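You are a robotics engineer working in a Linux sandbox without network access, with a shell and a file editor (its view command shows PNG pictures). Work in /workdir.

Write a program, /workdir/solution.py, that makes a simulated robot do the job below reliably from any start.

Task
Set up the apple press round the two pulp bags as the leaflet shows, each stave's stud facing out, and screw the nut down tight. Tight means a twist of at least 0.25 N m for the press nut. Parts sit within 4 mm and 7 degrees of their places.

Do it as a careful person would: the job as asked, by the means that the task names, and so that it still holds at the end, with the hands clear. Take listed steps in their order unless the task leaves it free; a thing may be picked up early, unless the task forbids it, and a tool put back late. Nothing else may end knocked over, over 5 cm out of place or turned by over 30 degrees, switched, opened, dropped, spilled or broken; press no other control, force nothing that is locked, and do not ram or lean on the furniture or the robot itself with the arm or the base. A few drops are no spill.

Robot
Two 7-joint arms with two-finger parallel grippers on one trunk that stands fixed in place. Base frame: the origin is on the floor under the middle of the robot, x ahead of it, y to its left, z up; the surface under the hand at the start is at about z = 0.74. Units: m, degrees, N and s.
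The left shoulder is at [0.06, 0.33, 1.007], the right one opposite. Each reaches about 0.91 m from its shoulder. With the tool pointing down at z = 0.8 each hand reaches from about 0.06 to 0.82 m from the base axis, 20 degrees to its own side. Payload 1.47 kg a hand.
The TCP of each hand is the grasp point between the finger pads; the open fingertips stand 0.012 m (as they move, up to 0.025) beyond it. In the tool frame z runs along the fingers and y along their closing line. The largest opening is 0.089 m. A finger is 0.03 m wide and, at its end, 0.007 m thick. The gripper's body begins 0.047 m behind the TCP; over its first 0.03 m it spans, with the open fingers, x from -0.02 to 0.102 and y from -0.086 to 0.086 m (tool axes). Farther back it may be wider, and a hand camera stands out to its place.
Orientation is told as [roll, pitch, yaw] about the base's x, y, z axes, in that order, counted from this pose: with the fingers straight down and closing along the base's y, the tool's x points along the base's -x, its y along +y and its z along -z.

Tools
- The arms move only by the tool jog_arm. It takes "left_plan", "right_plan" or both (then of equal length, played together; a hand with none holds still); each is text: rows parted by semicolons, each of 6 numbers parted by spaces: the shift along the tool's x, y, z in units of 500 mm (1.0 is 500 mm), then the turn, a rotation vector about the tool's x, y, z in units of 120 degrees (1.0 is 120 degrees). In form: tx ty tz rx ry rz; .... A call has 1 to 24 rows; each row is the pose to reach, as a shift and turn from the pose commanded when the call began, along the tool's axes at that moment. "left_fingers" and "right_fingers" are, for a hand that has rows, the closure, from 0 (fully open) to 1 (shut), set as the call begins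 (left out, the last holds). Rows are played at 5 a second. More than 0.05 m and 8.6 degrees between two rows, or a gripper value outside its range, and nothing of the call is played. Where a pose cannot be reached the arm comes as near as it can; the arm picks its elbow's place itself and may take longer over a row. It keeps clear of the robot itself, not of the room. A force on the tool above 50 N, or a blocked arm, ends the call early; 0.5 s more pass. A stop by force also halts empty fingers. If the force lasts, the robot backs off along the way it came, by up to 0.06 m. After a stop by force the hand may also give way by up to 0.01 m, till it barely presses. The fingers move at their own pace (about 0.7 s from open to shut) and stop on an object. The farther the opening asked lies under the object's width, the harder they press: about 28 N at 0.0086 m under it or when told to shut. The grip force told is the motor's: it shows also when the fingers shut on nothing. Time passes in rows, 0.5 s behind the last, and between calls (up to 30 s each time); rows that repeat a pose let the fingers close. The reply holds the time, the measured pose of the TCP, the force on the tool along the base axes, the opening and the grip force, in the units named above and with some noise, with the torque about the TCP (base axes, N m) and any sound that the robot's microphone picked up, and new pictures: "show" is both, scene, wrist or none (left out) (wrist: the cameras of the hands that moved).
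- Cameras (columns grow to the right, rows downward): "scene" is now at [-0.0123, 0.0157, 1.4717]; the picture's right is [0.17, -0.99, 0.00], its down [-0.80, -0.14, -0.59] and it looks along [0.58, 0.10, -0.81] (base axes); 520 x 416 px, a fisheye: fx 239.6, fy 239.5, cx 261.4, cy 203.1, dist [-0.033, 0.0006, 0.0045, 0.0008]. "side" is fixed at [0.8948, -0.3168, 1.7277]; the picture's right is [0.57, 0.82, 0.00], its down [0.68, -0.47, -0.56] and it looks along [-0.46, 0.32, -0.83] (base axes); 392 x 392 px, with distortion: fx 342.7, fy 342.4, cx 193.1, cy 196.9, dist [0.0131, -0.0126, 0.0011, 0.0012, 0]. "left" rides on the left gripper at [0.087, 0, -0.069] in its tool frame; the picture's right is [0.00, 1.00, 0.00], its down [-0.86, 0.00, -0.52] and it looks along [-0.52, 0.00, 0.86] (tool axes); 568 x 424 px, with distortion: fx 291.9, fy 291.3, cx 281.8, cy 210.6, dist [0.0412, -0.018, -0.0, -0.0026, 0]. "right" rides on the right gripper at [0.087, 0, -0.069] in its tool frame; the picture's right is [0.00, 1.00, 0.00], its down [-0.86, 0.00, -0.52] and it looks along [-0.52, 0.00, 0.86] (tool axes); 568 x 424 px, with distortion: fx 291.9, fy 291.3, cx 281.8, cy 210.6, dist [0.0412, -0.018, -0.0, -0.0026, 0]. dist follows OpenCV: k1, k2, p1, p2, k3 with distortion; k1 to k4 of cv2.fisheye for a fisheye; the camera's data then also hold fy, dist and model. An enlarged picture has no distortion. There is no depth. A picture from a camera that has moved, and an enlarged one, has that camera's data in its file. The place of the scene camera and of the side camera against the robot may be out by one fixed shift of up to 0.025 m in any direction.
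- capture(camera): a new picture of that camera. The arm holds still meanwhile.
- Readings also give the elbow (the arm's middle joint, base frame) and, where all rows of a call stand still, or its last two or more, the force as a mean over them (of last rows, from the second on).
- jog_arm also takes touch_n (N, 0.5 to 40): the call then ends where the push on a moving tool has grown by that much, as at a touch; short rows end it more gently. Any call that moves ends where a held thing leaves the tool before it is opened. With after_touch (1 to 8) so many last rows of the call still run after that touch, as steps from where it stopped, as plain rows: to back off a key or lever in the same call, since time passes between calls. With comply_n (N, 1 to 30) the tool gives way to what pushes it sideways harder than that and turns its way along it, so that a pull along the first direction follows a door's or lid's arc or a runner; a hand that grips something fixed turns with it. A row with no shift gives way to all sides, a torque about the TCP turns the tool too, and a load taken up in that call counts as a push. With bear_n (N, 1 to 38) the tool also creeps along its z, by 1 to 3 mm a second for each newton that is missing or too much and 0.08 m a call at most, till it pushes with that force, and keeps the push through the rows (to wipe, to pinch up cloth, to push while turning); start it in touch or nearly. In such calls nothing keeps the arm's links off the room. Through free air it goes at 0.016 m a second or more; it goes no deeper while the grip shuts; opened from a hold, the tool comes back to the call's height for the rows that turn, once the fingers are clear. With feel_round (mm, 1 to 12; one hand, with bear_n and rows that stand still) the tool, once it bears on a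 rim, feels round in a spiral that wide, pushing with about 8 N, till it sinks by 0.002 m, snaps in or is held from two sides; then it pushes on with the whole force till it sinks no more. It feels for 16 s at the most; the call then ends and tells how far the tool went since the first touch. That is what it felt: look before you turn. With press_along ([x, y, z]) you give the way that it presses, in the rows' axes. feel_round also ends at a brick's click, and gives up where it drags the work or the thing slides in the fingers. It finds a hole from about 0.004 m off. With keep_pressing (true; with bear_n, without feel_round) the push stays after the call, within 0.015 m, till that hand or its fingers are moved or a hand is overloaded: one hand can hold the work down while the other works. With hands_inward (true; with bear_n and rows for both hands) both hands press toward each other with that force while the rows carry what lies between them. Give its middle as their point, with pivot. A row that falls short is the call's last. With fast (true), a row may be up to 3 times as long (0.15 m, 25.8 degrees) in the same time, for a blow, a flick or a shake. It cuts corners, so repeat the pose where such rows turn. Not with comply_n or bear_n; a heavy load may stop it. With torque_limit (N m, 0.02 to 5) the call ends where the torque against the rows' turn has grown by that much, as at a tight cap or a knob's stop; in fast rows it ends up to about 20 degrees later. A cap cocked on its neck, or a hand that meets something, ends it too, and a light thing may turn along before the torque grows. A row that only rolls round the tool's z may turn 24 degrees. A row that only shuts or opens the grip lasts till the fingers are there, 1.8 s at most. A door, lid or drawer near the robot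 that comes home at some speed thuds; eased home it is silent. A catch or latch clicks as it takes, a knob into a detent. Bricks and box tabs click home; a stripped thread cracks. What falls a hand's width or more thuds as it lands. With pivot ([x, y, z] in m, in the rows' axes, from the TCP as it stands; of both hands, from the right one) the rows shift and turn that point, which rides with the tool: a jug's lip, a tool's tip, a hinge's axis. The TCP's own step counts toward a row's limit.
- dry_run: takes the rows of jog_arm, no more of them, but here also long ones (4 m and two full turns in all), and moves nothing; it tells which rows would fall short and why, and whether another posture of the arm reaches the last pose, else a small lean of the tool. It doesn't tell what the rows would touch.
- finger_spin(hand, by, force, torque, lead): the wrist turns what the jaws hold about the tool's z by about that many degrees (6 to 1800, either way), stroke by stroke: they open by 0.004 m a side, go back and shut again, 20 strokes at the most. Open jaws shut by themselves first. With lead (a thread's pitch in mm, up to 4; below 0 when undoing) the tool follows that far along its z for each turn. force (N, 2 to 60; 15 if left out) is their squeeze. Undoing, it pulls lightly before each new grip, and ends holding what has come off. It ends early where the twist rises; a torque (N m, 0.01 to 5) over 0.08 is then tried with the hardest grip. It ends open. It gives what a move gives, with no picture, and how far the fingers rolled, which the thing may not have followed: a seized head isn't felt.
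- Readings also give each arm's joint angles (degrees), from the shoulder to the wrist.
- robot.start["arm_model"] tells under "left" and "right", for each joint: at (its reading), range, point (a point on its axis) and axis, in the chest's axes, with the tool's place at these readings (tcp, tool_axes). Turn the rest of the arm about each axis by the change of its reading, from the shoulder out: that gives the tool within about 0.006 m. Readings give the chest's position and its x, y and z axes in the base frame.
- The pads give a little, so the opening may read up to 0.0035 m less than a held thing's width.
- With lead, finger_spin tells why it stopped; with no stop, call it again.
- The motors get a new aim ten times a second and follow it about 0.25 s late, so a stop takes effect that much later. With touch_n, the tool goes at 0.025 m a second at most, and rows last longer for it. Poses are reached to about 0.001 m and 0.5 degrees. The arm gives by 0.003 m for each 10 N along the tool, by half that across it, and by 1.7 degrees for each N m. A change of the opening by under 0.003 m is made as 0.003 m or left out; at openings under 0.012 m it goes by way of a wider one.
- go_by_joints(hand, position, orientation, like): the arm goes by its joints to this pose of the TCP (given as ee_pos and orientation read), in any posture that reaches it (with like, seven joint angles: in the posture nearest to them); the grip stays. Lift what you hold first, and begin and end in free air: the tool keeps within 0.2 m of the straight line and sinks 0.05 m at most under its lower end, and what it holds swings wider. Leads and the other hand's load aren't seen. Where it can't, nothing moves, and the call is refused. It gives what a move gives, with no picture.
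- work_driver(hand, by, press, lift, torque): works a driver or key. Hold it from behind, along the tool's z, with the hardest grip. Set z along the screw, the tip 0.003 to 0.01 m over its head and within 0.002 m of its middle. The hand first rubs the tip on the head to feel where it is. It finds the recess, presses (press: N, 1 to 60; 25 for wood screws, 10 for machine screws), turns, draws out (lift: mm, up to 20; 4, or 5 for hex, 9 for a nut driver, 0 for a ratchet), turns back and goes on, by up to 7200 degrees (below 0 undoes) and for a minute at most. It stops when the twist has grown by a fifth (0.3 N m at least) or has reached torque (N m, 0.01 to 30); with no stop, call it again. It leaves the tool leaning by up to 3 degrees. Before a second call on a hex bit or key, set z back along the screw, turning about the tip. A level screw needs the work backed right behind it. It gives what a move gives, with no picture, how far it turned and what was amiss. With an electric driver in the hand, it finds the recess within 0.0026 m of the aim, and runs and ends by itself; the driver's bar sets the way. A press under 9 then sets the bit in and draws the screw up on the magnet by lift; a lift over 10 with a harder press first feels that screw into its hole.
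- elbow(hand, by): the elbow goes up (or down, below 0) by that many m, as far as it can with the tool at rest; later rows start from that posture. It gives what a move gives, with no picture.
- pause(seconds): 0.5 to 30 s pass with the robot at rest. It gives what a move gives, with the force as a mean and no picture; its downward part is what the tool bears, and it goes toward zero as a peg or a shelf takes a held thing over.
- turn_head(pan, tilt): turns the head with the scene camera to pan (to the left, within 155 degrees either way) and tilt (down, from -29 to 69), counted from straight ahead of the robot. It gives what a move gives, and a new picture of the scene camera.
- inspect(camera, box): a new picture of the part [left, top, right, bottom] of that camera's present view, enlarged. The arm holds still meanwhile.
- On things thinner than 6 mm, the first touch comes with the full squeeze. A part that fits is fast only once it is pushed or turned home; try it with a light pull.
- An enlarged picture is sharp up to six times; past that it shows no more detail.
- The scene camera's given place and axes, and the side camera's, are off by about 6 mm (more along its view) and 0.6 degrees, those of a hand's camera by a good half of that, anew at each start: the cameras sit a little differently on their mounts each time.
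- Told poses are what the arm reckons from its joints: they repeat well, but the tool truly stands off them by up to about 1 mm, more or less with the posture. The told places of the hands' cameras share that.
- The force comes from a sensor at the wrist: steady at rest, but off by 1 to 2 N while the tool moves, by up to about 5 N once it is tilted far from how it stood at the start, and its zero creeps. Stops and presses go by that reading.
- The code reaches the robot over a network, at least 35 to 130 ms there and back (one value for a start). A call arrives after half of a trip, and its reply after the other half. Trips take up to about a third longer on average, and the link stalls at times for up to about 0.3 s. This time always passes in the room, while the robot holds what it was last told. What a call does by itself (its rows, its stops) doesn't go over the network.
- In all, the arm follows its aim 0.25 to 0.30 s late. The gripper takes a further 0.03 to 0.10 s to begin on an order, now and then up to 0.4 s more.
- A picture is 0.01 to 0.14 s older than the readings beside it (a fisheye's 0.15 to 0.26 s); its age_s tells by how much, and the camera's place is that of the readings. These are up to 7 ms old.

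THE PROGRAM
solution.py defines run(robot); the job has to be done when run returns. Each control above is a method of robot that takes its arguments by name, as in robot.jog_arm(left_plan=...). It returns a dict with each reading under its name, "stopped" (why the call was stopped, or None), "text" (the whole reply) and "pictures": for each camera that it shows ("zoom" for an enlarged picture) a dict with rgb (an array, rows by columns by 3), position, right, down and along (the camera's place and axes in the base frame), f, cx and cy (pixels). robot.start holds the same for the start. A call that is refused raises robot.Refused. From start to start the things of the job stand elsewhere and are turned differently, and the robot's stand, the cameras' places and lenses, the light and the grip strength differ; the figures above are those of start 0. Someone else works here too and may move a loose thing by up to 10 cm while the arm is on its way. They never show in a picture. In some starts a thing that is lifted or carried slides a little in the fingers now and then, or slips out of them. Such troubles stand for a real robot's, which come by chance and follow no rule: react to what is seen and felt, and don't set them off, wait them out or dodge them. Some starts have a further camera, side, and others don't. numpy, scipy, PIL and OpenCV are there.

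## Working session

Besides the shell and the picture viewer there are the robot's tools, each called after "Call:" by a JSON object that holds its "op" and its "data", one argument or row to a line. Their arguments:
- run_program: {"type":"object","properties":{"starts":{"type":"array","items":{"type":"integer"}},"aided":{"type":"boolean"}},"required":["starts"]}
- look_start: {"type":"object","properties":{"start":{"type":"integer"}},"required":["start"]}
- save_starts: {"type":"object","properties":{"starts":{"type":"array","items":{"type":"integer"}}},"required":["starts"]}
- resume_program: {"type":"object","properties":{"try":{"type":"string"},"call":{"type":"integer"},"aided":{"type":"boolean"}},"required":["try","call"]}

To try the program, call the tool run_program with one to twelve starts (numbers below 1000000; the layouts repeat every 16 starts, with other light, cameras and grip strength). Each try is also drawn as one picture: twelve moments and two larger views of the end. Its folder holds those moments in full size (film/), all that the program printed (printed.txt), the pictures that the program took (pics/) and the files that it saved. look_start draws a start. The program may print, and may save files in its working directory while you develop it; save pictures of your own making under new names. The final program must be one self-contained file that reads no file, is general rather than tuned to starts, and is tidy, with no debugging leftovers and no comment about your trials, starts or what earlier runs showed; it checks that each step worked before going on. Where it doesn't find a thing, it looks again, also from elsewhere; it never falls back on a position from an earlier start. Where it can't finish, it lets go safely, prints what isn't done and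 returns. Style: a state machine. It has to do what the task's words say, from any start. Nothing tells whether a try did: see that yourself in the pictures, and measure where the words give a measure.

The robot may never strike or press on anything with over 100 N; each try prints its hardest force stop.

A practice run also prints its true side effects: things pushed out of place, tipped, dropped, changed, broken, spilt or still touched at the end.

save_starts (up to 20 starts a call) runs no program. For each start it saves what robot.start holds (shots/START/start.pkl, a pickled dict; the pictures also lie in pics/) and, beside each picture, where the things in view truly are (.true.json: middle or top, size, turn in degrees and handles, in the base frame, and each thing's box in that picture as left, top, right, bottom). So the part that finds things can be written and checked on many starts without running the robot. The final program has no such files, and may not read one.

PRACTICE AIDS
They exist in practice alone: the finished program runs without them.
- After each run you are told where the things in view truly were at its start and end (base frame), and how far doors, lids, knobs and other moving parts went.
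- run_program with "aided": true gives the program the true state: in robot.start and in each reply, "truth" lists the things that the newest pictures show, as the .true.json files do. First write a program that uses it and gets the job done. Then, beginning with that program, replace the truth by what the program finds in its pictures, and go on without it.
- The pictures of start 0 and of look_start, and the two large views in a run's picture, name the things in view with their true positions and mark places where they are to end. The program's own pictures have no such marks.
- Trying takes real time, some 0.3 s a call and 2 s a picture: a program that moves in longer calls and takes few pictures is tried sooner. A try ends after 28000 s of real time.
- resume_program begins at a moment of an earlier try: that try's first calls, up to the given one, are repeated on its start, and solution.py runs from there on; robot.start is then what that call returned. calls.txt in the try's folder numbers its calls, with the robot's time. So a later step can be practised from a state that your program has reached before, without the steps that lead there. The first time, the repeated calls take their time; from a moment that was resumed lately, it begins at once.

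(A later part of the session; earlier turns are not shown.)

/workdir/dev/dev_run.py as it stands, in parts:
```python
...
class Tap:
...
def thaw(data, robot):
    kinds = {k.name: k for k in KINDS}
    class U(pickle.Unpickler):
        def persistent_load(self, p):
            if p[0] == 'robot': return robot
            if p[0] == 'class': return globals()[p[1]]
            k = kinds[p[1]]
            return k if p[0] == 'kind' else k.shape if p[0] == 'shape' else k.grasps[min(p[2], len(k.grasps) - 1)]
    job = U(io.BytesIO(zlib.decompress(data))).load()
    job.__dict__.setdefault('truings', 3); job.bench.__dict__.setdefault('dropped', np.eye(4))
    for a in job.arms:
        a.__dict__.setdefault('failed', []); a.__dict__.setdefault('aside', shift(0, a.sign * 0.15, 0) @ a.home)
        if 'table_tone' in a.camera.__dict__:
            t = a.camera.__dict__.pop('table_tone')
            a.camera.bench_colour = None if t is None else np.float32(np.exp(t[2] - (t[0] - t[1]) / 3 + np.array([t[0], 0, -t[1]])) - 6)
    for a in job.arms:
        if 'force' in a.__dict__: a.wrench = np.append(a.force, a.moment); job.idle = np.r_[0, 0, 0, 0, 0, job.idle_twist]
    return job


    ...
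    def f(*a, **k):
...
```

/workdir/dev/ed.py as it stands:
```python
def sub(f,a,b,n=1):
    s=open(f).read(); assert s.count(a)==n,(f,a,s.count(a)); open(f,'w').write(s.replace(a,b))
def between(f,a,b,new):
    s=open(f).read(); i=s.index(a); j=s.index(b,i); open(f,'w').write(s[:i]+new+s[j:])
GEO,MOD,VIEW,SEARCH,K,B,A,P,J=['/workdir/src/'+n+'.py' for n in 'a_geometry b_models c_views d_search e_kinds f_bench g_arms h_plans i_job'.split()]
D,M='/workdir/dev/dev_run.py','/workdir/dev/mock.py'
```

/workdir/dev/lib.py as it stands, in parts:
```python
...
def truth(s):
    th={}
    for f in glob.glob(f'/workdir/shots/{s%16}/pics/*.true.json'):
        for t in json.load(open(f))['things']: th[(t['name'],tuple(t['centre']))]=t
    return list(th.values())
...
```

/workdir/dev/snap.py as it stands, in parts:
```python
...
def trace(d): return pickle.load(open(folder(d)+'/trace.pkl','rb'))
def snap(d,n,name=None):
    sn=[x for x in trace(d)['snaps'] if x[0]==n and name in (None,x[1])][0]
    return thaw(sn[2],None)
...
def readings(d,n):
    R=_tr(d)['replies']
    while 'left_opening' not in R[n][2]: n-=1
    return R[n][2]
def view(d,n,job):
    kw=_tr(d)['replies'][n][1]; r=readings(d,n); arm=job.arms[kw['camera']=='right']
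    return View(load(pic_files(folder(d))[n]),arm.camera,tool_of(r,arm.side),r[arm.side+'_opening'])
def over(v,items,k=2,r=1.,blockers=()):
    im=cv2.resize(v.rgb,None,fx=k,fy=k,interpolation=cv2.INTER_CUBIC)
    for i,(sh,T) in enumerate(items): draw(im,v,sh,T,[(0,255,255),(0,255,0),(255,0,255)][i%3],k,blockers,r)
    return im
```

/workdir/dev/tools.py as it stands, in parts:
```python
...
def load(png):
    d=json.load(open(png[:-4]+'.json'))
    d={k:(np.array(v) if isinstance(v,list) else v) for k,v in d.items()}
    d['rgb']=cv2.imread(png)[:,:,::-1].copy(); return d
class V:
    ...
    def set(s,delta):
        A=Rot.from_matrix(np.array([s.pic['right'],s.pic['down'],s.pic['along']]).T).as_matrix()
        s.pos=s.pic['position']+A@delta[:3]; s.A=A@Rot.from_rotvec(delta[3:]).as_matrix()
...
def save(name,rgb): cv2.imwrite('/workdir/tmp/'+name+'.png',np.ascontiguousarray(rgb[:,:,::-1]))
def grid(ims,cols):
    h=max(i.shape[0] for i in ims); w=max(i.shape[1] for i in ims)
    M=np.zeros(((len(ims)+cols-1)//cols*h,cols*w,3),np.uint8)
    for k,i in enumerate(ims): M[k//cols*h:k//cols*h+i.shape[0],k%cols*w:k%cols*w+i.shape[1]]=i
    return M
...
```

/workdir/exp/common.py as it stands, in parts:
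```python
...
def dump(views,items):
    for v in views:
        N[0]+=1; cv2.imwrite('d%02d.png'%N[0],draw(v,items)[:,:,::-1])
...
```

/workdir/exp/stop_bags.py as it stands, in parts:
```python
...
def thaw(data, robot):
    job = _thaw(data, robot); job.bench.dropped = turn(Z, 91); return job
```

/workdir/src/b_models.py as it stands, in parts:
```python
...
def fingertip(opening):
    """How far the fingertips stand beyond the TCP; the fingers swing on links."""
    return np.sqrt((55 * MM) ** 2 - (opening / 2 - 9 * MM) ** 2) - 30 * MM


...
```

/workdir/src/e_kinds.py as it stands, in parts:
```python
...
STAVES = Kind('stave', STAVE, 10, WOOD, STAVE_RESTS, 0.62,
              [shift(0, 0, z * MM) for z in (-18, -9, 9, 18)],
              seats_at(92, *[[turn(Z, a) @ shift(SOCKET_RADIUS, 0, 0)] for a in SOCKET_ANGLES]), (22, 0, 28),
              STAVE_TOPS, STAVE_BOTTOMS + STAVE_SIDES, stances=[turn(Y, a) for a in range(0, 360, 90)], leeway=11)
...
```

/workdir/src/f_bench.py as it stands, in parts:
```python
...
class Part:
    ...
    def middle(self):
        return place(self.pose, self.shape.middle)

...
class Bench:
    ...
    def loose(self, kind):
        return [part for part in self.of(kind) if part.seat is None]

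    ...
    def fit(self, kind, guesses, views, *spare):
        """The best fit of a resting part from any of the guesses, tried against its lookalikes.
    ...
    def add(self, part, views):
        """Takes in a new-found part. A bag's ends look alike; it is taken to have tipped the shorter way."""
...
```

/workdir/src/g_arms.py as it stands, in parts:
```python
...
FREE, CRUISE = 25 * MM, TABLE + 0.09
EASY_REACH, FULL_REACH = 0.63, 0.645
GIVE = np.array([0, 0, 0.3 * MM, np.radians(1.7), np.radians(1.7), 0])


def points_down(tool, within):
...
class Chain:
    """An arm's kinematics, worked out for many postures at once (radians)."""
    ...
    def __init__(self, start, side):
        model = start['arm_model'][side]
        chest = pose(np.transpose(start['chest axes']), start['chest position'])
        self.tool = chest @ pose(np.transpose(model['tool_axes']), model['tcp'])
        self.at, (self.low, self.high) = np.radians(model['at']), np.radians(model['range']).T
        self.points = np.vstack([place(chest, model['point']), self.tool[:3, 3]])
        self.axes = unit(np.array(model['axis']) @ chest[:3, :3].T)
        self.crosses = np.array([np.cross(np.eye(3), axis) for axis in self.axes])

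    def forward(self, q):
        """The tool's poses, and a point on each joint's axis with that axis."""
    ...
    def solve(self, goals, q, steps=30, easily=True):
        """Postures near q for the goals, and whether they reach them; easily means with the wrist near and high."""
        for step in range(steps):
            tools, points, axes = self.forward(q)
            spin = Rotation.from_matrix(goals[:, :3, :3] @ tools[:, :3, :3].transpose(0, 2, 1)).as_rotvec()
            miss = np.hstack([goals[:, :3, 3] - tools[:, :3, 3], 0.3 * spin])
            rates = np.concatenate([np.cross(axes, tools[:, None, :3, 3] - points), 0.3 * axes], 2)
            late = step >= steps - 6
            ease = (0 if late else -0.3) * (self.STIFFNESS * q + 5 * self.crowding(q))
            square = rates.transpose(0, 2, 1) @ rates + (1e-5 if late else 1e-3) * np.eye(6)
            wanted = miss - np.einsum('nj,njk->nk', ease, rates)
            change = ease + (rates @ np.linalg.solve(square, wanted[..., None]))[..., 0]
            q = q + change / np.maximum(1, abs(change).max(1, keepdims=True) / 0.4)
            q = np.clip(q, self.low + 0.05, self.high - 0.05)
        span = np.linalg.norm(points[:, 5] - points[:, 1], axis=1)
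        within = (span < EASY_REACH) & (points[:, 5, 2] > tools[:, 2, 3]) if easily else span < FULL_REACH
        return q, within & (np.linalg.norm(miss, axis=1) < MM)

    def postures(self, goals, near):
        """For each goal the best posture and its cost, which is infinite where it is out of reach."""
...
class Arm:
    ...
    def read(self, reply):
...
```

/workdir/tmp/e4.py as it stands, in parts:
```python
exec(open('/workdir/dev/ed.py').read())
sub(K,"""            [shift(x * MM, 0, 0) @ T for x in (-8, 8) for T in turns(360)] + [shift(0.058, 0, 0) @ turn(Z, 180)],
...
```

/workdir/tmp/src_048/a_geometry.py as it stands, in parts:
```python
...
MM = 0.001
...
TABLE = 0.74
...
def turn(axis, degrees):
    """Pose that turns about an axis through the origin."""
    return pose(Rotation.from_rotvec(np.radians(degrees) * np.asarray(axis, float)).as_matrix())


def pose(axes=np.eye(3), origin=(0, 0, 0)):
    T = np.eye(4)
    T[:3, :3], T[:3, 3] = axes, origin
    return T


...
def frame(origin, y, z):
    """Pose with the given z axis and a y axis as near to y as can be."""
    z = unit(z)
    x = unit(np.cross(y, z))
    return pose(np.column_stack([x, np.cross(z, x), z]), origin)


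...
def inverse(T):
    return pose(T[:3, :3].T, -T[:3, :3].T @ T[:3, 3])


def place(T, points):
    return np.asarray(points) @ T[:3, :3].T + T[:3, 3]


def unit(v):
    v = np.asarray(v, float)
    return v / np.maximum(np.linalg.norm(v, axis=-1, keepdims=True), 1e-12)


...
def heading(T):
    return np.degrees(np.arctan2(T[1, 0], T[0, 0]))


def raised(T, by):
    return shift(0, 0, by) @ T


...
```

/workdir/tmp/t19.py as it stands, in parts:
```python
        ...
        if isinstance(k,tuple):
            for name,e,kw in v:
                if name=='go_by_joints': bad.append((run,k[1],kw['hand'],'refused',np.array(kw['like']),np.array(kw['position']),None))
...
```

```bash
cd /workdir && sed -i "s/for name,e,kw in v:/for name,e,kw in [x for x in v if len(x)==3]:/" tmp/t19.py && python3 tmp/t19.py; cat > tmp/t20.py <<'E'
exec(open('/workdir/dev/snap.py').read())
rows=[]
for d in sorted(glob.glob('/workdir/runs/0[34][0-9]_start*')):
    if not os.path.exists(d+'/trace.pkl') or int(os.path.basename(d)[:3])<37: continue
    run=os.path.basename(d); tr=trace(run); S=tr['snaps']; R=tr['replies']
    for s,nx in zip(S,S[1:]):
        if s[1]!='pick': continue
        job=thaw(s[2],None); p=job.plan
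        if p.part.kind is not STAVES: continue
        g=[n for n in range(s[0]+1,nx[0]+1) if R[n][1].get(p.arm.side+'_fingers')==1.0]
        if not g: continue
        w=R[g[0]][2][p.arm.side+'_opening']; rel=inverse(p.part.pose)@p.tool
        moved=np.linalg.norm(np.array(R[g[0]][2][p.arm.side+'_ee_pos'])-readings(run,g[0]-1)[p.arm.side+'_ee_pos'])*1000
        tip=place(rel,[0,0,fingertip(.03)])*1000
        rows.append((run[-3:],s[0],p.grasp.width*1000,round(np.degrees(np.arcsin(abs(p.part.pose[2,1])))),round(heading(p.grasp.roll)),round(w*1000,1),tip.round(1),round(moved,1),nx[1]))
pickle.dump(rows,open('/workdir/tmp/picks.pkl','wb'))
print(len(rows))
print('rolled, flat grasp:',collections.Counter((r[3]//10*10,abs(r[5]-r[2])<4.5) for r in rows if r[4]==0 and r[2]>20))
for r in rows:
    if r[4] or abs(r[5]-r[2])>3: print(*r)
E
python3 tmp/t20.py
```

```text
29894 431 Counter({'refused': 274, "robot's body": 90, 'other arm': 67})
ok elbow [(140, np.int64(6605)), (145, np.int64(5159)), (150, np.int64(2314)), (155, np.int64(1260)), (158, np.int64(671)), (160, np.int64(516)), (162, np.int64(264)), (165, np.int64(128))]
body [149, 150, 150, 150, 150, 150, 150, 150, 150, 150, 153, 153, 153, 153, 153, 153, 153, 153, 153, 153, 154, 154, 154, 155, 155, 155, 155, 156, 156, 156, 156, 156, 157, 157, 157, 158, 158, 158, 158, 158, 158, 158, 158, 158, 158, 158, 158, 158, 158, 159, 159, 159, 159, 159, 159, 159, 160, 160, 160, 160, 160, 161, 161, 162, 162, 162, 162, 162, 162, 163, 163, 163, 163, 163, 163, 163, 164, 164, 165, 165, 165, 165, 165, 165, 165, 166, 166, 166, 166, 166]
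refused [36, 41, 41, 42, 43, 44, 44, 45, 46, 46, 49, 49, 50, 51, 51, 52, 52, 56, 57, 57, 57, 60, 64, 64, 65, 65, 67, 73, 73, 74, 75, 75, 75, 75, 75, 75, 75, 75, 75, 75, 75, 76, 76, 76, 76, 76, 77, 77, 77, 78, 78, 79, 81, 82, 84, 84, 84, 84, 85, 87, 87, 87, 88, 89, 89, 89, 90, 90, 90, 92, 93, 94, 94, 94, 94, 94, 94, 94, 94, 94, 94, 94, 94, 95, 95, 95, 95, 95, 95, 95, 95, 95, 95, 95, 95, 95, 95, 96, 96, 96, 96, 96, 96, 96, 99, 101, 101, 103, 107, 107, 107, 107, 108, 108, 108, 109, 110, 112, 112, 112, 112, 112, 112, 112, 115, 115, 115, 117, 118, 118, 118, 118, 118, 119, 119, 119, 121, 123, 123, 123, 128, 128, 128, 129, 129, 130, 130, 131, 132, 132, 132, 133, 133, 133, 133, 134, 135, 137, 137, 137, 138, 139, 139, 140, 142, 142, 143, 145, 145, 145, 147, 151, 151, 151, 152, 153, 153, 155, 155, 162, 162, 163, 163, 163, 164, 164, 164, 164, 164, 165, 165, 165, 165, 165, 165, 165, 165, 165, 165, 165, 165, 165, 165, 165, 165, 165, 166, 166, 166, 166, 166, 166, 166, 166, 166, 166, 166, 166, 166, 167, 167, 167, 167, 167, 167, 167, 167, 167, 167, 167, 167, 167, 167, 168, 168, 168, 168, 168, 168, 168, 168, 168, 168, 168, 168, 168, 168, 168, 168, 169, 169, 169, 169, 169, 169, 169, 169, 169, 169, 169, 169, 169, 169, 170, 170, 170, 170, 170, 170, 170, 170, 171, 171, 173]
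101 13 r [ 86.  29.  -9.  96. -51.  80. 134.] [0.35 0.15 0.94] [-31. -50. -15. 148.  14.  62. -47.]
101 14 r [ 86.  29.  -9.  96. -51.  80. 134.] [0.35 0.15 0.94] [-31. -50. -15. 148.  14.  62. -47.]
106 13 r [ 85.  29.  -7.  95. -51.  81. 134.] [0.35 0.15 0.94] [-31. -50. -15. 148.  14.  62. -46.]
106 14 r [ 84.  28.  -7.  96. -51.  81. 133.] [0.35 0.15 0.94] [-31. -50. -15. 148.  14.  62. -46.]
211 32 l [ 81.  28.  -7.  95. -47.  81. 123.] [ 0.36 -0.13  0.93] [-49. -33. -12. 133.  17.  76. -60.]
211 33 l [ 81.  28.  -7.  95. -47.  81. 123.] [ 0.36 -0.13  0.93] [-49. -33. -12. 133.  17.  76. -60.]
211 332 l [ 73.  29.   6.  96. -56.  84. 135.] [ 0.35 -0.14  0.93] [-35. -50. -12. 148.  17.  63. -49.]
211 333 l [ 73.  29.   6.  96. -56.  84. 135.] [ 0.35 -0.14  0.93] [-35. -50. -13. 148.  17.  63. -49.]
218 13 r [ 86.  29.  -9.  96. -52.  80. 135.] [0.35 0.15 0.94] [-31. -50. -15. 148.  14.  63. -46.]
218 14 r [ 86.  29.  -9.  96. -52.  80. 135.] [0.35 0.15 0.94] [-31. -50. -15. 148.  14.  63. -46.]
218 371 r [ 82.  28.  -4.  96. -53.  82. 134.] [0.35 0.14 0.95] [-36. -49. -12. 148.  17.  64. -49.]
218 372 r [ 82.  28.  -4.  96. -53.  82. 134.] [0.35 0.14 0.95] [-36. -49. -12. 148.  17.  64. -49.]
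226 246 r [  3.  61.  16.  46.  15. 148.  72.] [ 0.46 -0.19  0.97] [ 51.  -0.   8. 125. -23.  25.  -8.]
213 12 r [ 86.  29.  -8.  95. -52.  81. 135.] [0.35 0.15 0.94] [-31. -50. -15. 148.  14.  63. -46.]
213 356 r [ 82.  29.  -4.  95. -52.  82. 133.] [0.35 0.15 0.94] [-36. -49. -12. 148.  18.  64. -50.]
213 357 r [ 82.  28.  -4.  95. -52.  82. 133.] [0.35 0.15 0.94] [-36. -49. -12. 148.  18.  64. -50.]
213 398 r [ 80.  28.  -4.  94. -50.  83. 127.] [0.36 0.14 0.95] [-40. -34. -11. 139.  17.  68. -52.]
213 399 r [ 80.  28.  -4.  94. -50.  83. 127.] [0.36 0.14 0.95] [-40. -34. -11. 139.  17.  68. -52.]
213 488 r [ 82.  29.  -4.  94. -53.  83. 135.] [0.35 0.15 0.94] [-34. -50. -13. 148.  17.  63. -49.]
213 489 r [ 82.  28.  -4.  95. -53.  82. 134.] [0.35 0.15 0.94] [-34. -50. -13. 148.  17.  63. -49.]
213 537 r [ 82.  28.  -4.  95. -53.  82. 134.] [0.35 0.15 0.94] [-34. -50. -12. 148.  17.  63. -48.]
213 538 r [ 82.  28.  -4.  95. -53.  82. 134.] [0.35 0.15 0.94] [-34. -50. -12. 148.  17.  63. -48.]
227 32 l [ 81.  27.  -6.  95. -48.  82. 124.] [ 0.36 -0.13  0.94] [-48. -33. -12. 132.  16.  77. -60.]
227 33 l [ 81.  27.  -6.  95. -48.  82. 124.] [ 0.36 -0.13  0.94] [-48. -33. -12. 132.  16.  77. -60.]
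300 326 r [ 64.  57.  34.  58. -55.  88.  32.] [0.28 0.29 0.86] [-35. -49. -13. 148.  17.  63. -49.]
307 32 l [ 81.  27.  -7.  95. -47.  81. 124.] [ 0.36 -0.13  0.94] [-48. -33. -12. 132.  16.  77. -60.]
307 33 l [ 81.  27.  -7.  95. -47.  81. 123.] [ 0.36 -0.13  0.94] [-48. -33. -12. 132.  16.  77. -60.]
309 12 r [ 84.  29.  -6.  95. -53.  82. 136.] [0.35 0.15 0.94] [-31. -50. -15. 148.  14.  62. -46.]
309 13 r [ 84.  29.  -6.  95. -53.  82. 135.] [0.35 0.15 0.94] [-31. -50. -15. 148.  14.  62. -46.]
309 405 r [ 81.  28.  -3.  95. -53.  82. 134.] [0.35 0.15 0.94] [-36. -49. -11. 148.  18.  64. -50.]
309 406 r [ 81.  28.  -3.  96. -54.  82. 134.] [0.35 0.15 0.94] [-36. -49. -11. 148.  18.  64. -50.]
309 458 r [ 82.  29.  -5.  95. -53.  82. 134.] [0.35 0.15 0.94] [-35. -50. -12. 148.  17.  63. -48.]
309 459 r [ 82.  28.  -5.  95. -53.  82. 134.] [0.35 0.15 0.94] [-35. -50. -12. 148.  17.  63. -48.]
309 483 r [ 82.  29.  -5.  95. -53.  82. 134.] [0.35 0.15 0.94] [-35. -50. -12. 148.  17.  63. -48.]
309 484 r [ 82.  28.  -5.  95. -53.  82. 134.] [0.35 0.15 0.94] [-35. -50. -12. 148.  17.  63. -48.]
311 230 r [ 64.  36.  20.  82. -42.  72.  22.] [0.28 0.25 0.9 ] [-35. -50. -12. 148.  17.  63. -49.]
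314 13 r [ 85.  28.  -8.  97. -53.  80. 137.] [0.35 0.15 0.94] [-31. -50. -15. 148.  14.  62. -46.]
314 407 r [ 74.  29.   6.  96. -57.  84. 137.] [0.35 0.15 0.93] [-31. -51. -15. 148.  14.  62. -46.]
314 408 r [ 74.  29.   6.  96. -57.  84. 137.] [0.35 0.15 0.93] [-31. -51. -15. 148.  14.  62. -46.]
314 435 r [ 78.  29.  -0.  95. -54.  82. 136.] [0.36 0.15 0.93] [-31. -51. -15. 148.  14.  62. -46.]
314 436 r [ 78.  29.  -0.  95. -54.  82. 136.] [0.36 0.14 0.93] [-31. -51. -15. 148.  14.  62. -46.]
314 483 r [ 74.  29.   5.  95. -56.  84. 135.] [0.36 0.14 0.93] [-35. -50. -12. 148.  17.  63. -49.]
314 484 r [ 74.  29.   5.  95. -56.  84. 135.] [0.36 0.14 0.93] [-35. -50. -12. 148.  17.  63. -49.]
316 384 r [ 50.  47.  42.  81. -65.  67.  39.] [0.28 0.31 0.86] [-31. -50. -15. 148.  14.  62. -46.]
316 485 r [  51.   71.   65.   58.  -82.   95. -147.] [0.29 0.31 0.83] [-34. -49. -13. 148.  16.  63. -48.]
316 546 r [ 65.  61.  32.  52. -55.  84.  26.] [0.29 0.32 0.84] [-31. -50. -15. 148.  14.  62. -46.]
410 13 r [ 86.  29.  -9.  95. -51.  80. 134.] [0.35 0.15 0.94] [-31. -50. -15. 148.  14.  62. -46.]
410 14 r [ 86.  29.  -9.  95. -51.  80. 134.] [0.35 0.15 0.94] [-31. -50. -15. 148.  14.  62. -46.]
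316 327 r [  67.   53.   21.   52.  -41.   87. -153.] [0.31 0.29 0.91] [-50. -20. -14. 127.  27.  66. -72.]
316 399 r [ 62.  36.  18.  84. -37.  55.  28.] [0.28 0.3  0.9 ] [-50. -20. -14. 127.  27.  66. -72.]
316 401 r [ 62.  36.  18.  84. -37.  55.  28.] [0.28 0.3  0.9 ] [-50. -20. -14. 127.  27.  66. -72.]
401 200 l [ 84.  30. -13.  94. -51.  76. 131.] [ 0.4  -0.14  0.94] [-51. -17. -11. 124.  21.  72. -65.]
401 201 l [ 84.  30. -13.  95. -52.  76. 131.] [ 0.4  -0.14  0.94] [-51. -17. -11. 124.  21.  72. -65.]
401 321 l [ 84.  30. -13.  94. -52.  76. 132.] [ 0.4  -0.14  0.94] [-53. -26. -11. 132.  19.  74. -66.]
401 322 l [ 84.  30. -13.  94. -52.  76. 132.] [ 0.4  -0.14  0.94] [-53. -26. -11. 132.  19.  74. -66.]
401 402 l [ 83.  30. -11.  94. -52.  77. 132.] [ 0.4  -0.14  0.94] [-47. -14. -10. 122.  22.  69. -62.]
401 522 l [ 83.  30. -12.  94. -52.  76. 132.] [ 0.4  -0.14  0.94] [-52. -19. -11. 126.  21.  72. -66.]
401 523 l [ 83.  30. -12.  94. -52.  76. 132.] [ 0.4  -0.14  0.94] [-52. -19. -11. 126.  21.  72. -66.]
401 603 l [ 84.  30. -12.  95. -53.  76. 134.] [ 0.4  -0.15  0.94] [-44. -15.  -8. 123.  22.  67. -57.]
401 643 l [ 84.  30. -12.  94. -52.  76. 132.] [ 0.4  -0.14  0.94] [-55. -29. -10. 134.  20.  75. -66.]
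401 644 l [ 84.  30. -12.  95. -52.  76. 132.] [ 0.4  -0.14  0.94] [-55. -29. -10. 134.  20.  75. -66.]
401 724 l [ 83.  30. -11.  94. -52.  77. 131.] [ 0.4  -0.14  0.94] [-48. -15. -11. 122.  22.  70. -63.]
470 350 l [ 77.  25.   6.  94. -57.  95. -54.] [ 0.34 -0.13  0.99] [  17.   -4.    5.  116.   22.   73. -106.]
492 409 r [ 64.  38.  17.  78. -45.  67.  32.] [0.33 0.28 0.92] [-51. -20. -13. 127.  28.  66. -73.]
492 428 r [ 46.  50.  44.  80. -58.  62.  39.] [0.29 0.31 0.85] [-51. -20. -13. 126.  28.  66. -73.]
492 449 r [ 54.  38.  28.  86. -42.  56.  34.] [0.28 0.3  0.88] [-52. -20. -13. 127.  28.  66. -72.]
492 496 r [  60.   38.   23.   80.  -49.   68. -140.] [0.32 0.27 0.91] [-51. -20. -13. 127.  28.  66. -73.]
388
rolled, flat grasp: Counter({(0, True): 322, (10, True): 16, (0, False): 9, (20, True): 6, (20, False): 1})
222 316 30.0 2 -14 0.0 [ 1.  -0.2 -4. ] 0.6 recover
225 288 30.0 1 14 31.3 [-1.7 -0.4 -3.3] 0.1 carry
227 333 30.0 26 -14 30.8 [-1.7  0.4 -3.3] 0.1 carry
300 346 30.0 4 0 13.6 [ -2.6   0.  -13.9] 11.3 recover
302 79 30.0 20 0 0.0 [ 2.5  0.  -4. ] 0.9 recover
303 314 30.0 20 14 31.6 [ 1.2  0.3 -4. ] 1.5 carry
305 349 30.0 3 14 15.4 [ 1.   0.2 36. ] 4.8 recover
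307 353 30.0 26 -14 30.8 [-1.7  0.4 -3.3] 0.1 carry
311 272 30.0 0 -14 31.4 [ 1.2 -0.3 -4. ] 0.2 carry
311 330 30.0 1 14 30.7 [-1.7 -0.4 14.7] 0.0 carry
312 320 30.0 2 -14 30.4 [ -1.7   0.4 -39.3] 0.4 carry
314 312 30.0 4 -14 30.8 [ 3.9 -1.  -4. ] 1.0 carry
314 366 30.0 18 14 31.2 [-1.7 -0.4 36.7] 0.2 carry
316 360 30.0 3 0 17.8 [ -4.4  -0.  -14.8] 4.2 recover
316 404 30.0 5 0 15.0 [  1.8  -0.  -34.5] 4.5 recover
316 565 30.0 6 0 14.7 [  0.5   0.  -46. ] 8.4 recover
319 169 30.0 2 0 0.0 [ 0.5  0.  -4. ] 0.5 recover
319 340 30.0 20 14 31.4 [ 1.2  0.3 -4. ] 1.2 carry
316 346 30.0 3 0 12.3 [-4.4 -0.  14.8] 10.7 recover
316 419 30.0 30 -14 0.0 [ 1.  -0.2 14. ] 2.1 recover
492 333 30.0 7 0 11.6 [-2.6  0.  13.9] 11.6 recover
492 359 30.0 7 0 19.1 [  1.8  -0.  -21.5] 5.5 recover
492 514 30.0 0 0 18.8 [ -2.1   0.  -35.5] 5.1 recover
```

```bash
cd /workdir && cat > tmp/t21.py <<'E'
exec(open('/workdir/dev/snap.py').read())
ok,bad=pickle.load(open('/workdir/tmp/postures.pkl','rb'))
st=pickle.load(open('/workdir/shots/0/start.pkl','rb')); ch={s:Chain(st,s) for s in('left','right')}
print(ch['left'].points.round(3),np.degrees(ch['left'].low),np.degrees(ch['left'].high))
def pts(side,q):
    T,p,_=ch[side].forward(np.radians(q)); 
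    return np.concatenate([p,(T[:,:3,3]-.08*T[:,:3,2])[:,None]],1)
def seg(P):
    s=np.linspace(0,1,9)[:,None,None,None]; Q=P[:,[0,1,3,4,6,7]]
    return (Q[:,:-1]*(1-s)+Q[:,1:]*s).transpose(1,2,0,3)   # n,seg,9,3
def table(L):
    out=[]
    for side in ch:
        o='left' if side=='right' else 'right'; M=[x for x in L if x[2]==side]
        A=seg(pts(side,np.array([x[4] for x in M]))); Bb=seg(pts(o,np.array([x[6] for x in M])))
        for i in range(0,len(M),500):
            d=np.linalg.norm(A[i:i+500,:,None,:,None]-Bb[i:i+500,None,:,None,:],axis=-1).min((-1,-2)); out+=list(zip(M[i:i+500],d))
    return out
tb=table([b for b in bad if 'other' in b[3]]); to=table(ok)
seen=set()
for x,d in tb:
    k=np.unravel_index(d.argmin(),d.shape); key=(k,round(d.min(),2))
    if key not in seen: seen.add(key); print(x[0][-3:],x[1],x[2][0],k,d.min().round(3),'to shoulder',d[:,0].round(2))
D=np.array([d for x,d in to]); print('ok min'); print(np.percentile(D,0,axis=0).round(3)); print(np.percentile(D,.2,axis=0).round(3))
print('body')
for b in [b for b in bad if 'body' in b[3]][::5]:
    P=pts(b[2],b[4][None])[0]; print(b[2][0],b[4].round(),'elbow',P[3].round(2),'wrist',P[5].round(2),'tcp',b[5].round(2),np.linalg.norm(P[[4,5,6,7]]-P[1],axis=1).round(3))
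P=np.concatenate([pts(s,np.array([x[4] for x in ok if x[2]==s])) for s in ch]); dd=np.linalg.norm(P[:,[4,5,6,7]]-P[:,1:2],axis=2); print(np.percentile(dd,[0,.1,.5,1,2,5],axis=0).round(3))
E
python3 tmp/t21.py; cat tmp/benchall_new2.out | wc -l
```

```text
[[ 0.06  0.33  1.01]
 [ 0.06  0.33  1.01]
 [-0.06  0.43  1.25]
 [-0.02  0.42  1.28]
 [ 0.31  0.29  1.31]
 [ 0.31  0.29  1.31]
 [ 0.38  0.27  1.22]
 [ 0.38  0.27  1.07]] [-175. -116. -175.   -3. -175.  -95. -175.] [175. 118. 175. 181. 175. 178. 175.]
211 32 l (np.int64(2), np.int64(1)) 0.207 to shoulder [0.66 0.53 0.23 0.23 0.25]
307 32 l (np.int64(2), np.int64(1)) 0.205 to shoulder [0.66 0.54 0.24 0.23 0.24]
401 200 l (np.int64(2), np.int64(1)) 0.218 to shoulder [0.66 0.52 0.24 0.24 0.26]
470 350 l (np.int64(2), np.int64(1)) 0.163 to shoulder [0.66 0.55 0.22 0.21 0.22]
226 246 r (np.int64(2), np.int64(4)) 0.182 to shoulder [0.66 0.66 0.7  0.75 0.7 ]
300 326 r (np.int64(3), np.int64(0)) 0.14 to shoulder [0.66 0.43 0.15 0.14 0.15]
311 230 r (np.int64(3), np.int64(0)) 0.164 to shoulder [0.66 0.51 0.21 0.16 0.16]
316 485 r (np.int64(3), np.int64(0)) 0.154 to shoulder [0.66 0.44 0.16 0.15 0.17]
316 327 r (np.int64(2), np.int64(1)) 0.175 to shoulder [0.66 0.44 0.21 0.19 0.2 ]
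316 399 r (np.int64(3), np.int64(0)) 0.178 to shoulder [0.66 0.52 0.23 0.18 0.18]
492 409 r (np.int64(3), np.int64(1)) 0.193 to shoulder [0.66 0.5  0.23 0.2  0.2 ]
ok min
[[0.66 0.5  0.23 0.21 0.22]
 [0.41 0.34 0.16 0.15 0.15]
 [0.15 0.15 0.17 0.09 0.09]
 [0.14 0.14 0.13 0.14 0.12]
 [0.15 0.15 0.13 0.14 0.13]]
[[0.66 0.56 0.33 0.3  0.3 ]
 [0.47 0.4  0.27 0.19 0.18]
 [0.21 0.2  0.22 0.12 0.12]
 [0.2  0.18 0.15 0.15 0.13]
 [0.21 0.18 0.15 0.17 0.15]]
body
l [ -32. -112.  -26.  162.   -4.  105.  -28.] elbow [-0.2   0.2   0.94] wrist [-0.06  0.38  1.2 ] tcp [0.13 0.39 1.03] [0.23 0.23 0.17 0.12]
l [-57. -92. -26. 158.   3. 103. -57.] elbow [-0.12  0.1   1.04] wrist [-0.04  0.38  1.23] tcp [0.12 0.42 1.03] [0.25 0.25 0.19 0.14]
l [-58. -86. -34. 156.  -4. 101. -60.] elbow [-0.12  0.1   1.07] wrist [-0.06  0.41  1.22] tcp [0.09 0.45 1.02] [0.26 0.26 0.2  0.15]
l [-57. -88. -27. 155.   0. 103. -59.] elbow [-0.12  0.1   1.07] wrist [-0.05  0.39  1.24] tcp [0.11 0.43 1.04] [0.27 0.27 0.2  0.15]
l [-44. -95.  30. 161.  16. 107.  -2.] elbow [-0.13  0.11  1.03] wrist [0.13 0.24 1.21] tcp [0.17 0.35 0.98] [0.24 0.24 0.17 0.13]
l [-58. -90. -29. 159.   2. 102. -58.] elbow [-0.12  0.09  1.05] wrist [-0.04  0.39  1.22] tcp [0.12 0.42 1.02] [0.25 0.25 0.18 0.14]
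l [-56. -87. -32. 158.  -2. 100. -59.] elbow [-0.12  0.1   1.06] wrist [-0.05  0.41  1.22] tcp [0.11 0.44 1.02] [0.25 0.25 0.2  0.15]
l [ -22. -113.  -26.  163.   -6.  107.  -15.] elbow [-0.22  0.24  0.93] wrist [-0.04  0.4   1.2 ] tcp [0.14 0.38 1.01] [0.23 0.23 0.16 0.11]
l [-58. -87. -34. 156.  -4. 101. -60.] elbow [-0.12  0.1   1.07] wrist [-0.06  0.41  1.22] tcp [0.1  0.45 1.02] [0.26 0.26 0.2  0.15]
l [ -34. -116.  -23.  160.    1.  105.  -30.] elbow [-0.19  0.19  0.92] wrist [-0.07  0.36  1.21] tcp [0.14 0.38 1.05] [0.24 0.24 0.17 0.12]
l [-90. -67. -21. 150.  11. 112. -90.] elbow [0.04 0.08 1.17] wrist [-0.04  0.41  1.27] tcp [0.09 0.43 1.05] [0.29 0.29 0.21 0.16]
l [ -47. -103.  -33.  158.    0.  104.  -51.] elbow [-0.16  0.13  0.98] wrist [-0.08  0.39  1.21] tcp [0.12 0.41 1.05] [0.25 0.25 0.19 0.14]
l [ 12. -84.  30. 154.  10. 110.   5.] elbow [-0.23  0.37  1.08] wrist [0.04 0.2  1.24] tcp [0.12 0.26 1.01] [0.27 0.27 0.2  0.14]
l [ -16. -106.  -25.  164.   -3.  100.  -51.] elbow [-0.23  0.27  0.97] wrist [-0.01  0.41  1.21] tcp [0.17 0.37 1.02] [0.22 0.22 0.17 0.13]
l [-95. -64. -20. 150.  12. 111. -95.] elbow [0.07 0.09 1.18] wrist [-0.05  0.41  1.27] tcp [0.08 0.43 1.04] [0.29 0.29 0.21 0.16]
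l [-49. -94. -31. 160.   4. 101. -70.] elbow [-0.15  0.12  1.03] wrist [-0.05  0.4   1.21] tcp [0.14 0.41 1.03] [0.24 0.24 0.18 0.14]
l [ 12. -80.  29. 153.  11. 111.   6.] elbow [-0.22  0.36  1.1 ] wrist [0.05 0.19 1.25] tcp [0.12 0.25 1.01] [0.28 0.28 0.2  0.14]
l [-91. -73. -27. 153.  12. 109. -92.] elbow [0.04 0.06 1.14] wrist [-0.07  0.38  1.25] tcp [0.08 0.43 1.05] [0.28 0.28 0.21 0.15]
[[0.16 0.16 0.14 0.12]
 [0.19 0.19 0.23 0.2 ]
 [0.22 0.22 0.27 0.25]
 [0.24 0.24 0.28 0.28]
 [0.25 0.25 0.3  0.3 ]
 [0.27 0.27 0.33 0.32]]
5
```

```bash
cd /workdir && python3 - <<'E'
exec(open('dev/ed.py').read())
sub(A,"EASY_REACH, FULL_REACH = 0.63, 0.645\n","EASY_REACH, FULL_REACH = 0.63, 0.645\n# How far the robot keeps a wrist from its own shoulder and from the other one.\nSHOULDER_ROOM = 0.215, 0.245\n")
sub(A,"""        within = (span < EASY_REACH) & (points[:, 5, 2] > tools[:, 2, 3]) if easily else span < FULL_REACH
        return q, within & (np.linalg.norm(miss, axis=1) < MM)""",
"""        is_off = (np.linalg.norm(points[:, 6:] - self.shoulders, axis=2) > SHOULDER_ROOM).all(1)
        within = (span < EASY_REACH) & (points[:, 5, 2] > tools[:, 2, 3]) & is_off if easily else span < FULL_REACH
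        return q, within & (np.linalg.norm(miss, axis=1) < MM)""")
sub(A,'''"""Postures near q for the goals, and whether they reach them; easily means with the wrist near and high."""''','''"""Postures near q for the goals, and whether they reach them; easily means with the wrist well placed."""''')
sub(A,"""        self.axes = unit(""","""        self.shoulders = self.points[1] * [[1, 1, 1], [1, -1, 1]]
        self.axes = unit(""")
sub(D,"        a.__dict__.setdefault('failed', []);","        a.chain.shoulders = a.chain.points[1] * [[1, 1, 1], [1, -1, 1]]\n        a.__dict__.setdefault('failed', []);")
E
cat > tmp/t22.py <<'E'
"""single-view roll test on recorded LOOK views of staves"""
exec(open('/workdir/dev/snap.py').read())
def note(*a): pass
def rolled(T,a):
    U=T@turn(Z,a); return raised(U,place(T,BOARD.corners)[:,2].min()-place(U,BOARD.corners)[:,2].min())
out=[]
for d in sorted(glob.glob('/workdir/runs/04[18]_start*'))+glob.glob('/workdir/runs/038_start30[025]'):
    run=os.path.basename(d); tr=trace(run); S=tr['snaps']; R=tr['replies']
    for s,nx in zip(S,S[1:]):
        if s[1]!='look' or R[nx[0]][0]!='inspect' or nx[0]==s[0]: continue
        job=thaw(s[2],None); p=job.plan.part; b=job.bench
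        if p.kind is not STAVES or abs(p.pose[2,2])>.7: continue
        v=view(run,nx[0],job)
        fs=[b.fit(STAVES,[T],[v],p) for T in (p.pose,rolled(p.pose,-27),rolled(p.pose,27),rolled(p.pose,-13),rolled(p.pose,13))]
        roll=lambda T:round(np.degrees(np.arcsin(T[2,1])))
        k=np.argmax([f.merit for f in fs])
        out.append((run,s[0],[(f.quality,f.cover,roll(f.pose)) for f in fs]))
        if fs[k].merit>fs[0].merit+.02: print(run[-3:],s[0],(p.middle*1000).round().astype(int),' '.join(f'{roll(f.pose)}:{f.quality:.2f}/{f.cover:.2f}' for f in fs),flush=True)
print(len(out),np.percentile([o[2][0][0] for o in out],[0,5,10,25,50,75]))
pickle.dump(out,open('/workdir/tmp/rolls.pkl','wb'))
E
time python3 tmp/t22.py; cat tmp/benchall_new2.out | wc -l
```

```text
314 309 [ 586 -152  747] 4:0.72/1.00 -23:0.52/0.84 31:0.54/0.90 -9:0.79/1.00 17:0.50/0.97
316 256 [ 617 -165  749] 15:0.70/0.92 -12:0.40/0.93 42:0.41/0.85 2:0.71/0.99 28:0.43/0.85
492 511 [301 314 748] 0:0.66/0.94 -27:0.39/0.86 28:0.76/1.00 -12:0.62/0.88 13:0.51/0.95
492 531 [301 318 746] 3:0.63/0.92 -24:0.64/1.00 31:0.48/0.85 -9:0.55/0.95 16:0.41/0.88
302 76 [ 618 -358  751] -20:0.82/0.82 -47:0.59/0.84 7:0.47/0.85 -32:0.40/0.76 -7:0.88/0.91
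216 [0.63 0.75 0.79 0.84 0.88 0.9 ]
11
real	1m13.826s
user	1m8.429s
sys	0m0.558s
```

```bash
cd /workdir && cat > tmp/t23.py <<'E'
exec(open('/workdir/dev/snap.py').read())
def note(*a): pass
out=pickle.load(open('/workdir/tmp/rolls.pkl','rb'))
for run,n,fs in out:
    if fs[0][0]<.75: print(run[-3:],n,' '.join(f'{r}:{q:.2f}/{c:.2f}' for q,c,r in fs))
ims=[]
for run,first,ns in (('048_start316',310,[346]),('048_start492',314,[333,359]),('038_start300',None,[346])):
    tr=trace(run); S=tr['snaps']
    hist=[]
    for s in S:
        if s[1] in('look','pick','survey'):
            job=thaw(s[2],None); ps=[p for p in job.bench.loose(STAVES) if np.linalg.norm(p.middle[:2]-[.3,.31])<.03]
            if ps:
                T=ps[0].pose; h=(tuple((ps[0].middle*1000).round().astype(int).tolist()),round(np.degrees(np.arcsin(T[2,1]))),round(np.degrees(np.arcsin(T[2,2]))),round(heading(T@turn(Y,-90))))
                if not hist or hist[-1][1]!=h: hist.append((s[0],h))
    print(run,hist)
    for n in ns:
        job=snap(run,n,'pick'); v=view(run,n,job); ims.append(over(v,[job.plan.part.body],1.5,1.)[:, 200:650])
save('a',grid(ims,4))
E
python3 tmp/t23.py; python3 - <<'E'
import sys; sys.path.insert(0,'/workdir/dev')
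exec(open('/workdir/dev/lib.py').read())
print([t for t in truth(12) if t['name']=='stave' and t['centre'][0]<.33])
E
```

```text
314 309 4:0.72/1.00 -23:0.52/0.84 31:0.54/0.90 -9:0.79/1.00 17:0.50/0.97
316 256 15:0.70/0.92 -12:0.40/0.93 42:0.41/0.85 2:0.71/0.99 28:0.43/0.85
316 357 3:0.72/0.99 -24:0.67/0.99 30:0.49/0.96 -10:0.62/0.99 16:0.50/0.98
318 103 -4:0.74/0.95 -31:0.42/0.85 23:0.36/0.86 -17:0.44/0.83 9:0.73/0.91
316 342 -3:0.70/1.00 -30:0.51/0.96 24:0.68/0.99 -16:0.52/0.99 10:0.64/1.00
492 260 12:0.71/0.94 -15:0.55/0.96 39:0.52/0.87 -1:0.61/1.00 25:0.45/0.88
492 356 7:0.74/0.94 -20:0.57/1.00 34:0.53/0.96 -6:0.71/0.96 20:0.37/0.96
492 511 0:0.66/0.94 -27:0.39/0.86 28:0.76/1.00 -12:0.62/0.88 13:0.51/0.95
492 531 3:0.63/0.92 -24:0.64/1.00 31:0.48/0.85 -9:0.55/0.95 16:0.41/0.88
300 268 13:0.74/0.94 -14:0.50/0.95 40:0.48/0.86 0:0.69/1.00 26:0.38/0.85
300 322 29:0.74/1.00 2:0.37/1.00 56:0.42/0.94 16:0.52/1.00 42:0.60/0.98
048_start316 [(45, ((300, 310, 749), -29, 0, 65)), (324, ((300, 310, 749), -27, 0, 65)), (342, ((299, 310, 746), -3, 0, -115)), (346, ((298, 310, 746), -3, 0, -115)), (395, ((304, 312, 750), -31, 0, 66)), (400, ((303, 311, 750), -31, 0, 66)), (415, ((303, 312, 750), 30, 0, -114)), (419, ((303, 311, 750), 30, 0, -114)), (425, ((302, 312, 749), 16, 0, -114))]
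048_start492 [(45, ((300, 310, 750), 29, 0, -115)), (329, ((299, 310, 749), -7, 0, -115)), (333, ((299, 310, 750), -7, 0, -115)), (356, ((299, 314, 749), 7, 0, 65)), (359, ((299, 314, 750), 7, 0, 65)), (405, ((303, 314, 750), -30, 0, 64)), (423, ((302, 314, 750), 28, 0, -116)), (427, ((302, 314, 750), 29, 0, -116)), (492, ((303, 314, 750), 29, 0, -116)), (511, ((301, 314, 748), 0, 0, -116)), (514, ((301, 314, 749), 0, 0, -116)), (531, ((301, 318, 746), 3, 0, 67)), (534, ((301, 318, 747), 3, 0, 66))]
038_start300 [(45, ((300, 310, 749), 29, 0, -115)), (325, ((301, 308, 749), 29, 0, -115)), (342, ((299, 310, 749), 4, 0, 65)), (346, ((297, 309, 750), 4, 0, 65)), (367, ((298, 315, 756), 89, 0, -115))]
[{'name': 'stave', 'centre': [0.3, 0.309, 0.749], 'size': [0.03, 0.016, 0.112], 'yaw': -25.0, 'tilt': 90, 'foot_top_z': [0.735, 0.764]}]
```

View /workdir/tmp/a.png

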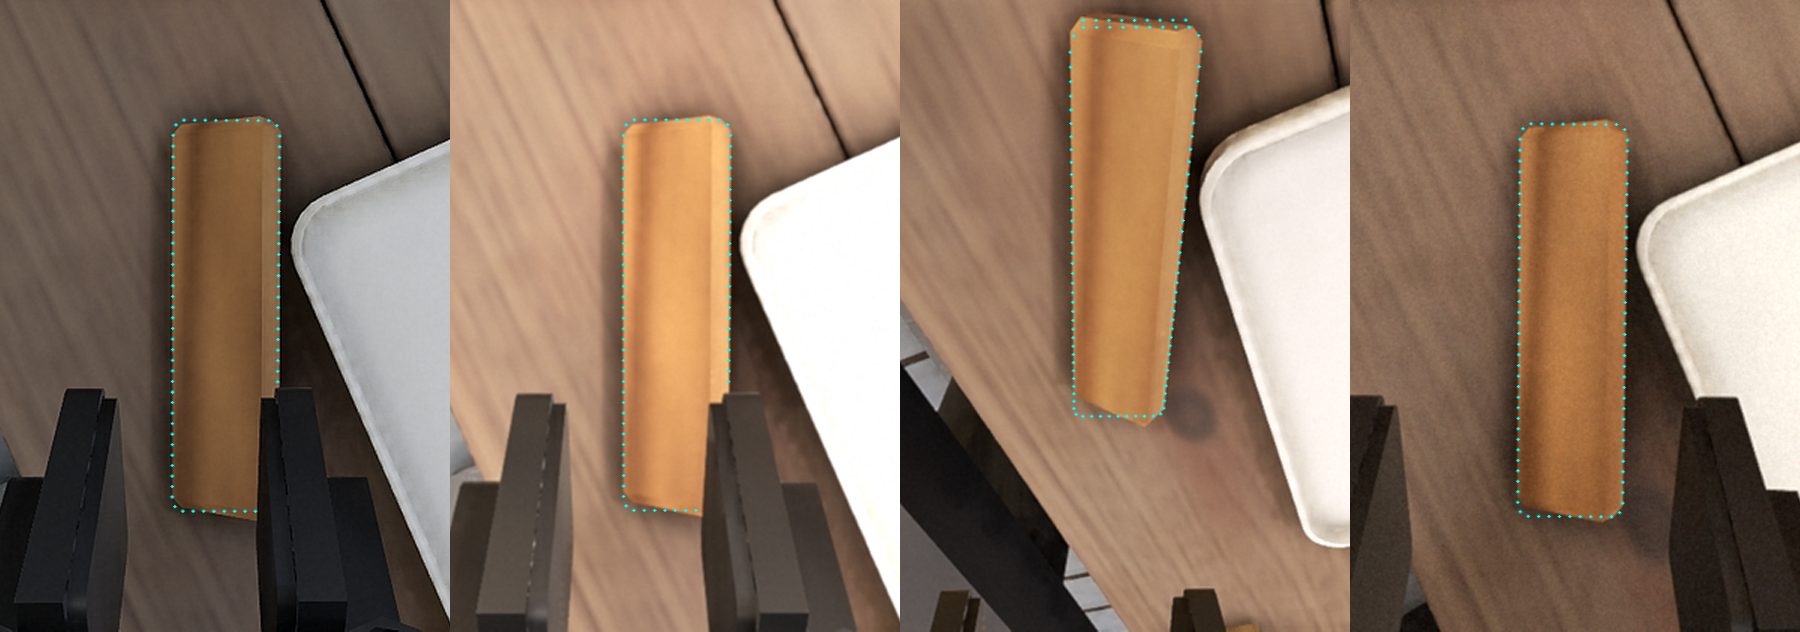

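```bash
cd /workdir && python3 - <<'E'
s=open('tmp/t22.py').read()
s=s.replace("U=T@turn(Z,a); return raised(U,place(T,BOARD.corners)[:,2].min()-place(U,BOARD.corners)[:,2].min())","U=frame(T[:3,3],np.cross(Z,T[:3,2]),T[:3,2]*[1,1,0])@turn(Z,a); return raised(U,TABLE-place(U,BOARD.corners)[:,2].min())")
s=s.replace("(p.pose,rolled(p.pose,-27),rolled(p.pose,27),rolled(p.pose,-13),rolled(p.pose,13))","(p.pose,rolled(p.pose,-29.5),rolled(p.pose,29.5),rolled(p.pose,0))")
s=s.replace("if fs[k].merit>fs[0].merit+.02:","if fs[k].merit>fs[0].merit+.03 or fs[0].quality<.75:")
open('tmp/t22.py','w').write(s)
E
time python3 tmp/t22.py; cat tmp/benchall_new2.out | wc -l
```

```text
314 309 [ 586 -152  747] 4:0.72/1.00 -30:0.46/0.99 29:0.48/0.98 0:0.53/1.00
316 256 [ 617 -165  749] 15:0.70/0.92 -29:0.52/0.88 29:0.39/0.87 0:0.64/1.00
316 357 [299 310 746] 3:0.72/0.99 -30:0.85/0.99 30:0.53/0.99 0:0.59/0.99
316 379 [302 313 749] -26:0.84/0.97 -29:0.88/0.97 29:0.34/0.97 0:0.43/0.97
316 400 [300 313 746] 5:0.77/1.00 -29:0.80/1.00 30:0.55/0.97 0:0.57/1.00
316 461 [305 315 750] -28:0.87/0.99 -30:0.92/0.99 30:0.29/0.90 0:0.45/0.99
316 479 [304 315 748] -26:0.81/0.99 -30:0.92/0.99 30:0.32/0.90 0:0.41/1.00
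316 483 [304 314 748] 26:0.81/0.99 -29:0.32/0.90 30:0.90/0.99 0:0.41/1.00
316 541 [304 315 749] -28:0.85/1.00 -30:0.91/1.00 29:0.30/0.94 0:0.75/1.00
316 561 [303 315 747] 6:0.79/0.98 -30:0.88/1.00 30:0.53/0.95 0:0.67/1.00
318 103 [502 463 749] -4:0.74/0.95 -30:0.52/0.99 30:0.52/0.99 0:0.53/1.00
316 342 [299 310 746] -3:0.70/1.00 -30:0.55/0.99 29:0.89/0.99 0:0.57/1.00
439 197 [ 676 -277  747] -2:0.87/0.79 -30:0.51/0.93 30:0.51/0.93 0:0.70/1.00
492 260 [ 619 -164  747] 12:0.71/0.94 -29:0.22/0.79 30:0.49/0.88 0:0.52/1.00
492 329 [299 310 749] -7:0.76/0.99 -30:0.54/0.99 29:0.82/0.99 0:0.54/1.00
492 356 [299 314 749] 7:0.74/0.94 -29:0.76/1.00 30:0.54/0.91 0:0.46/1.00
492 511 [301 314 748] 0:0.66/0.94 -29:0.51/0.85 30:0.86/1.00 0:0.43/0.98
492 531 [301 318 746] 3:0.63/0.92 -29:0.74/1.00 30:0.49/0.86 0:0.40/0.96
300 268 [ 618 -164  748] 13:0.74/0.94 -29:0.53/0.88 30:0.43/0.88 0:0.60/1.00
300 322 [300 310 749] 29:0.74/1.00 -29:0.41/0.93 30:0.74/1.00 0:0.40/1.00
216 [0.63 0.75 0.79 0.84 0.88 0.9 ]
15
real	1m1.744s
user	0m56.918s
sys	0m0.523s
```

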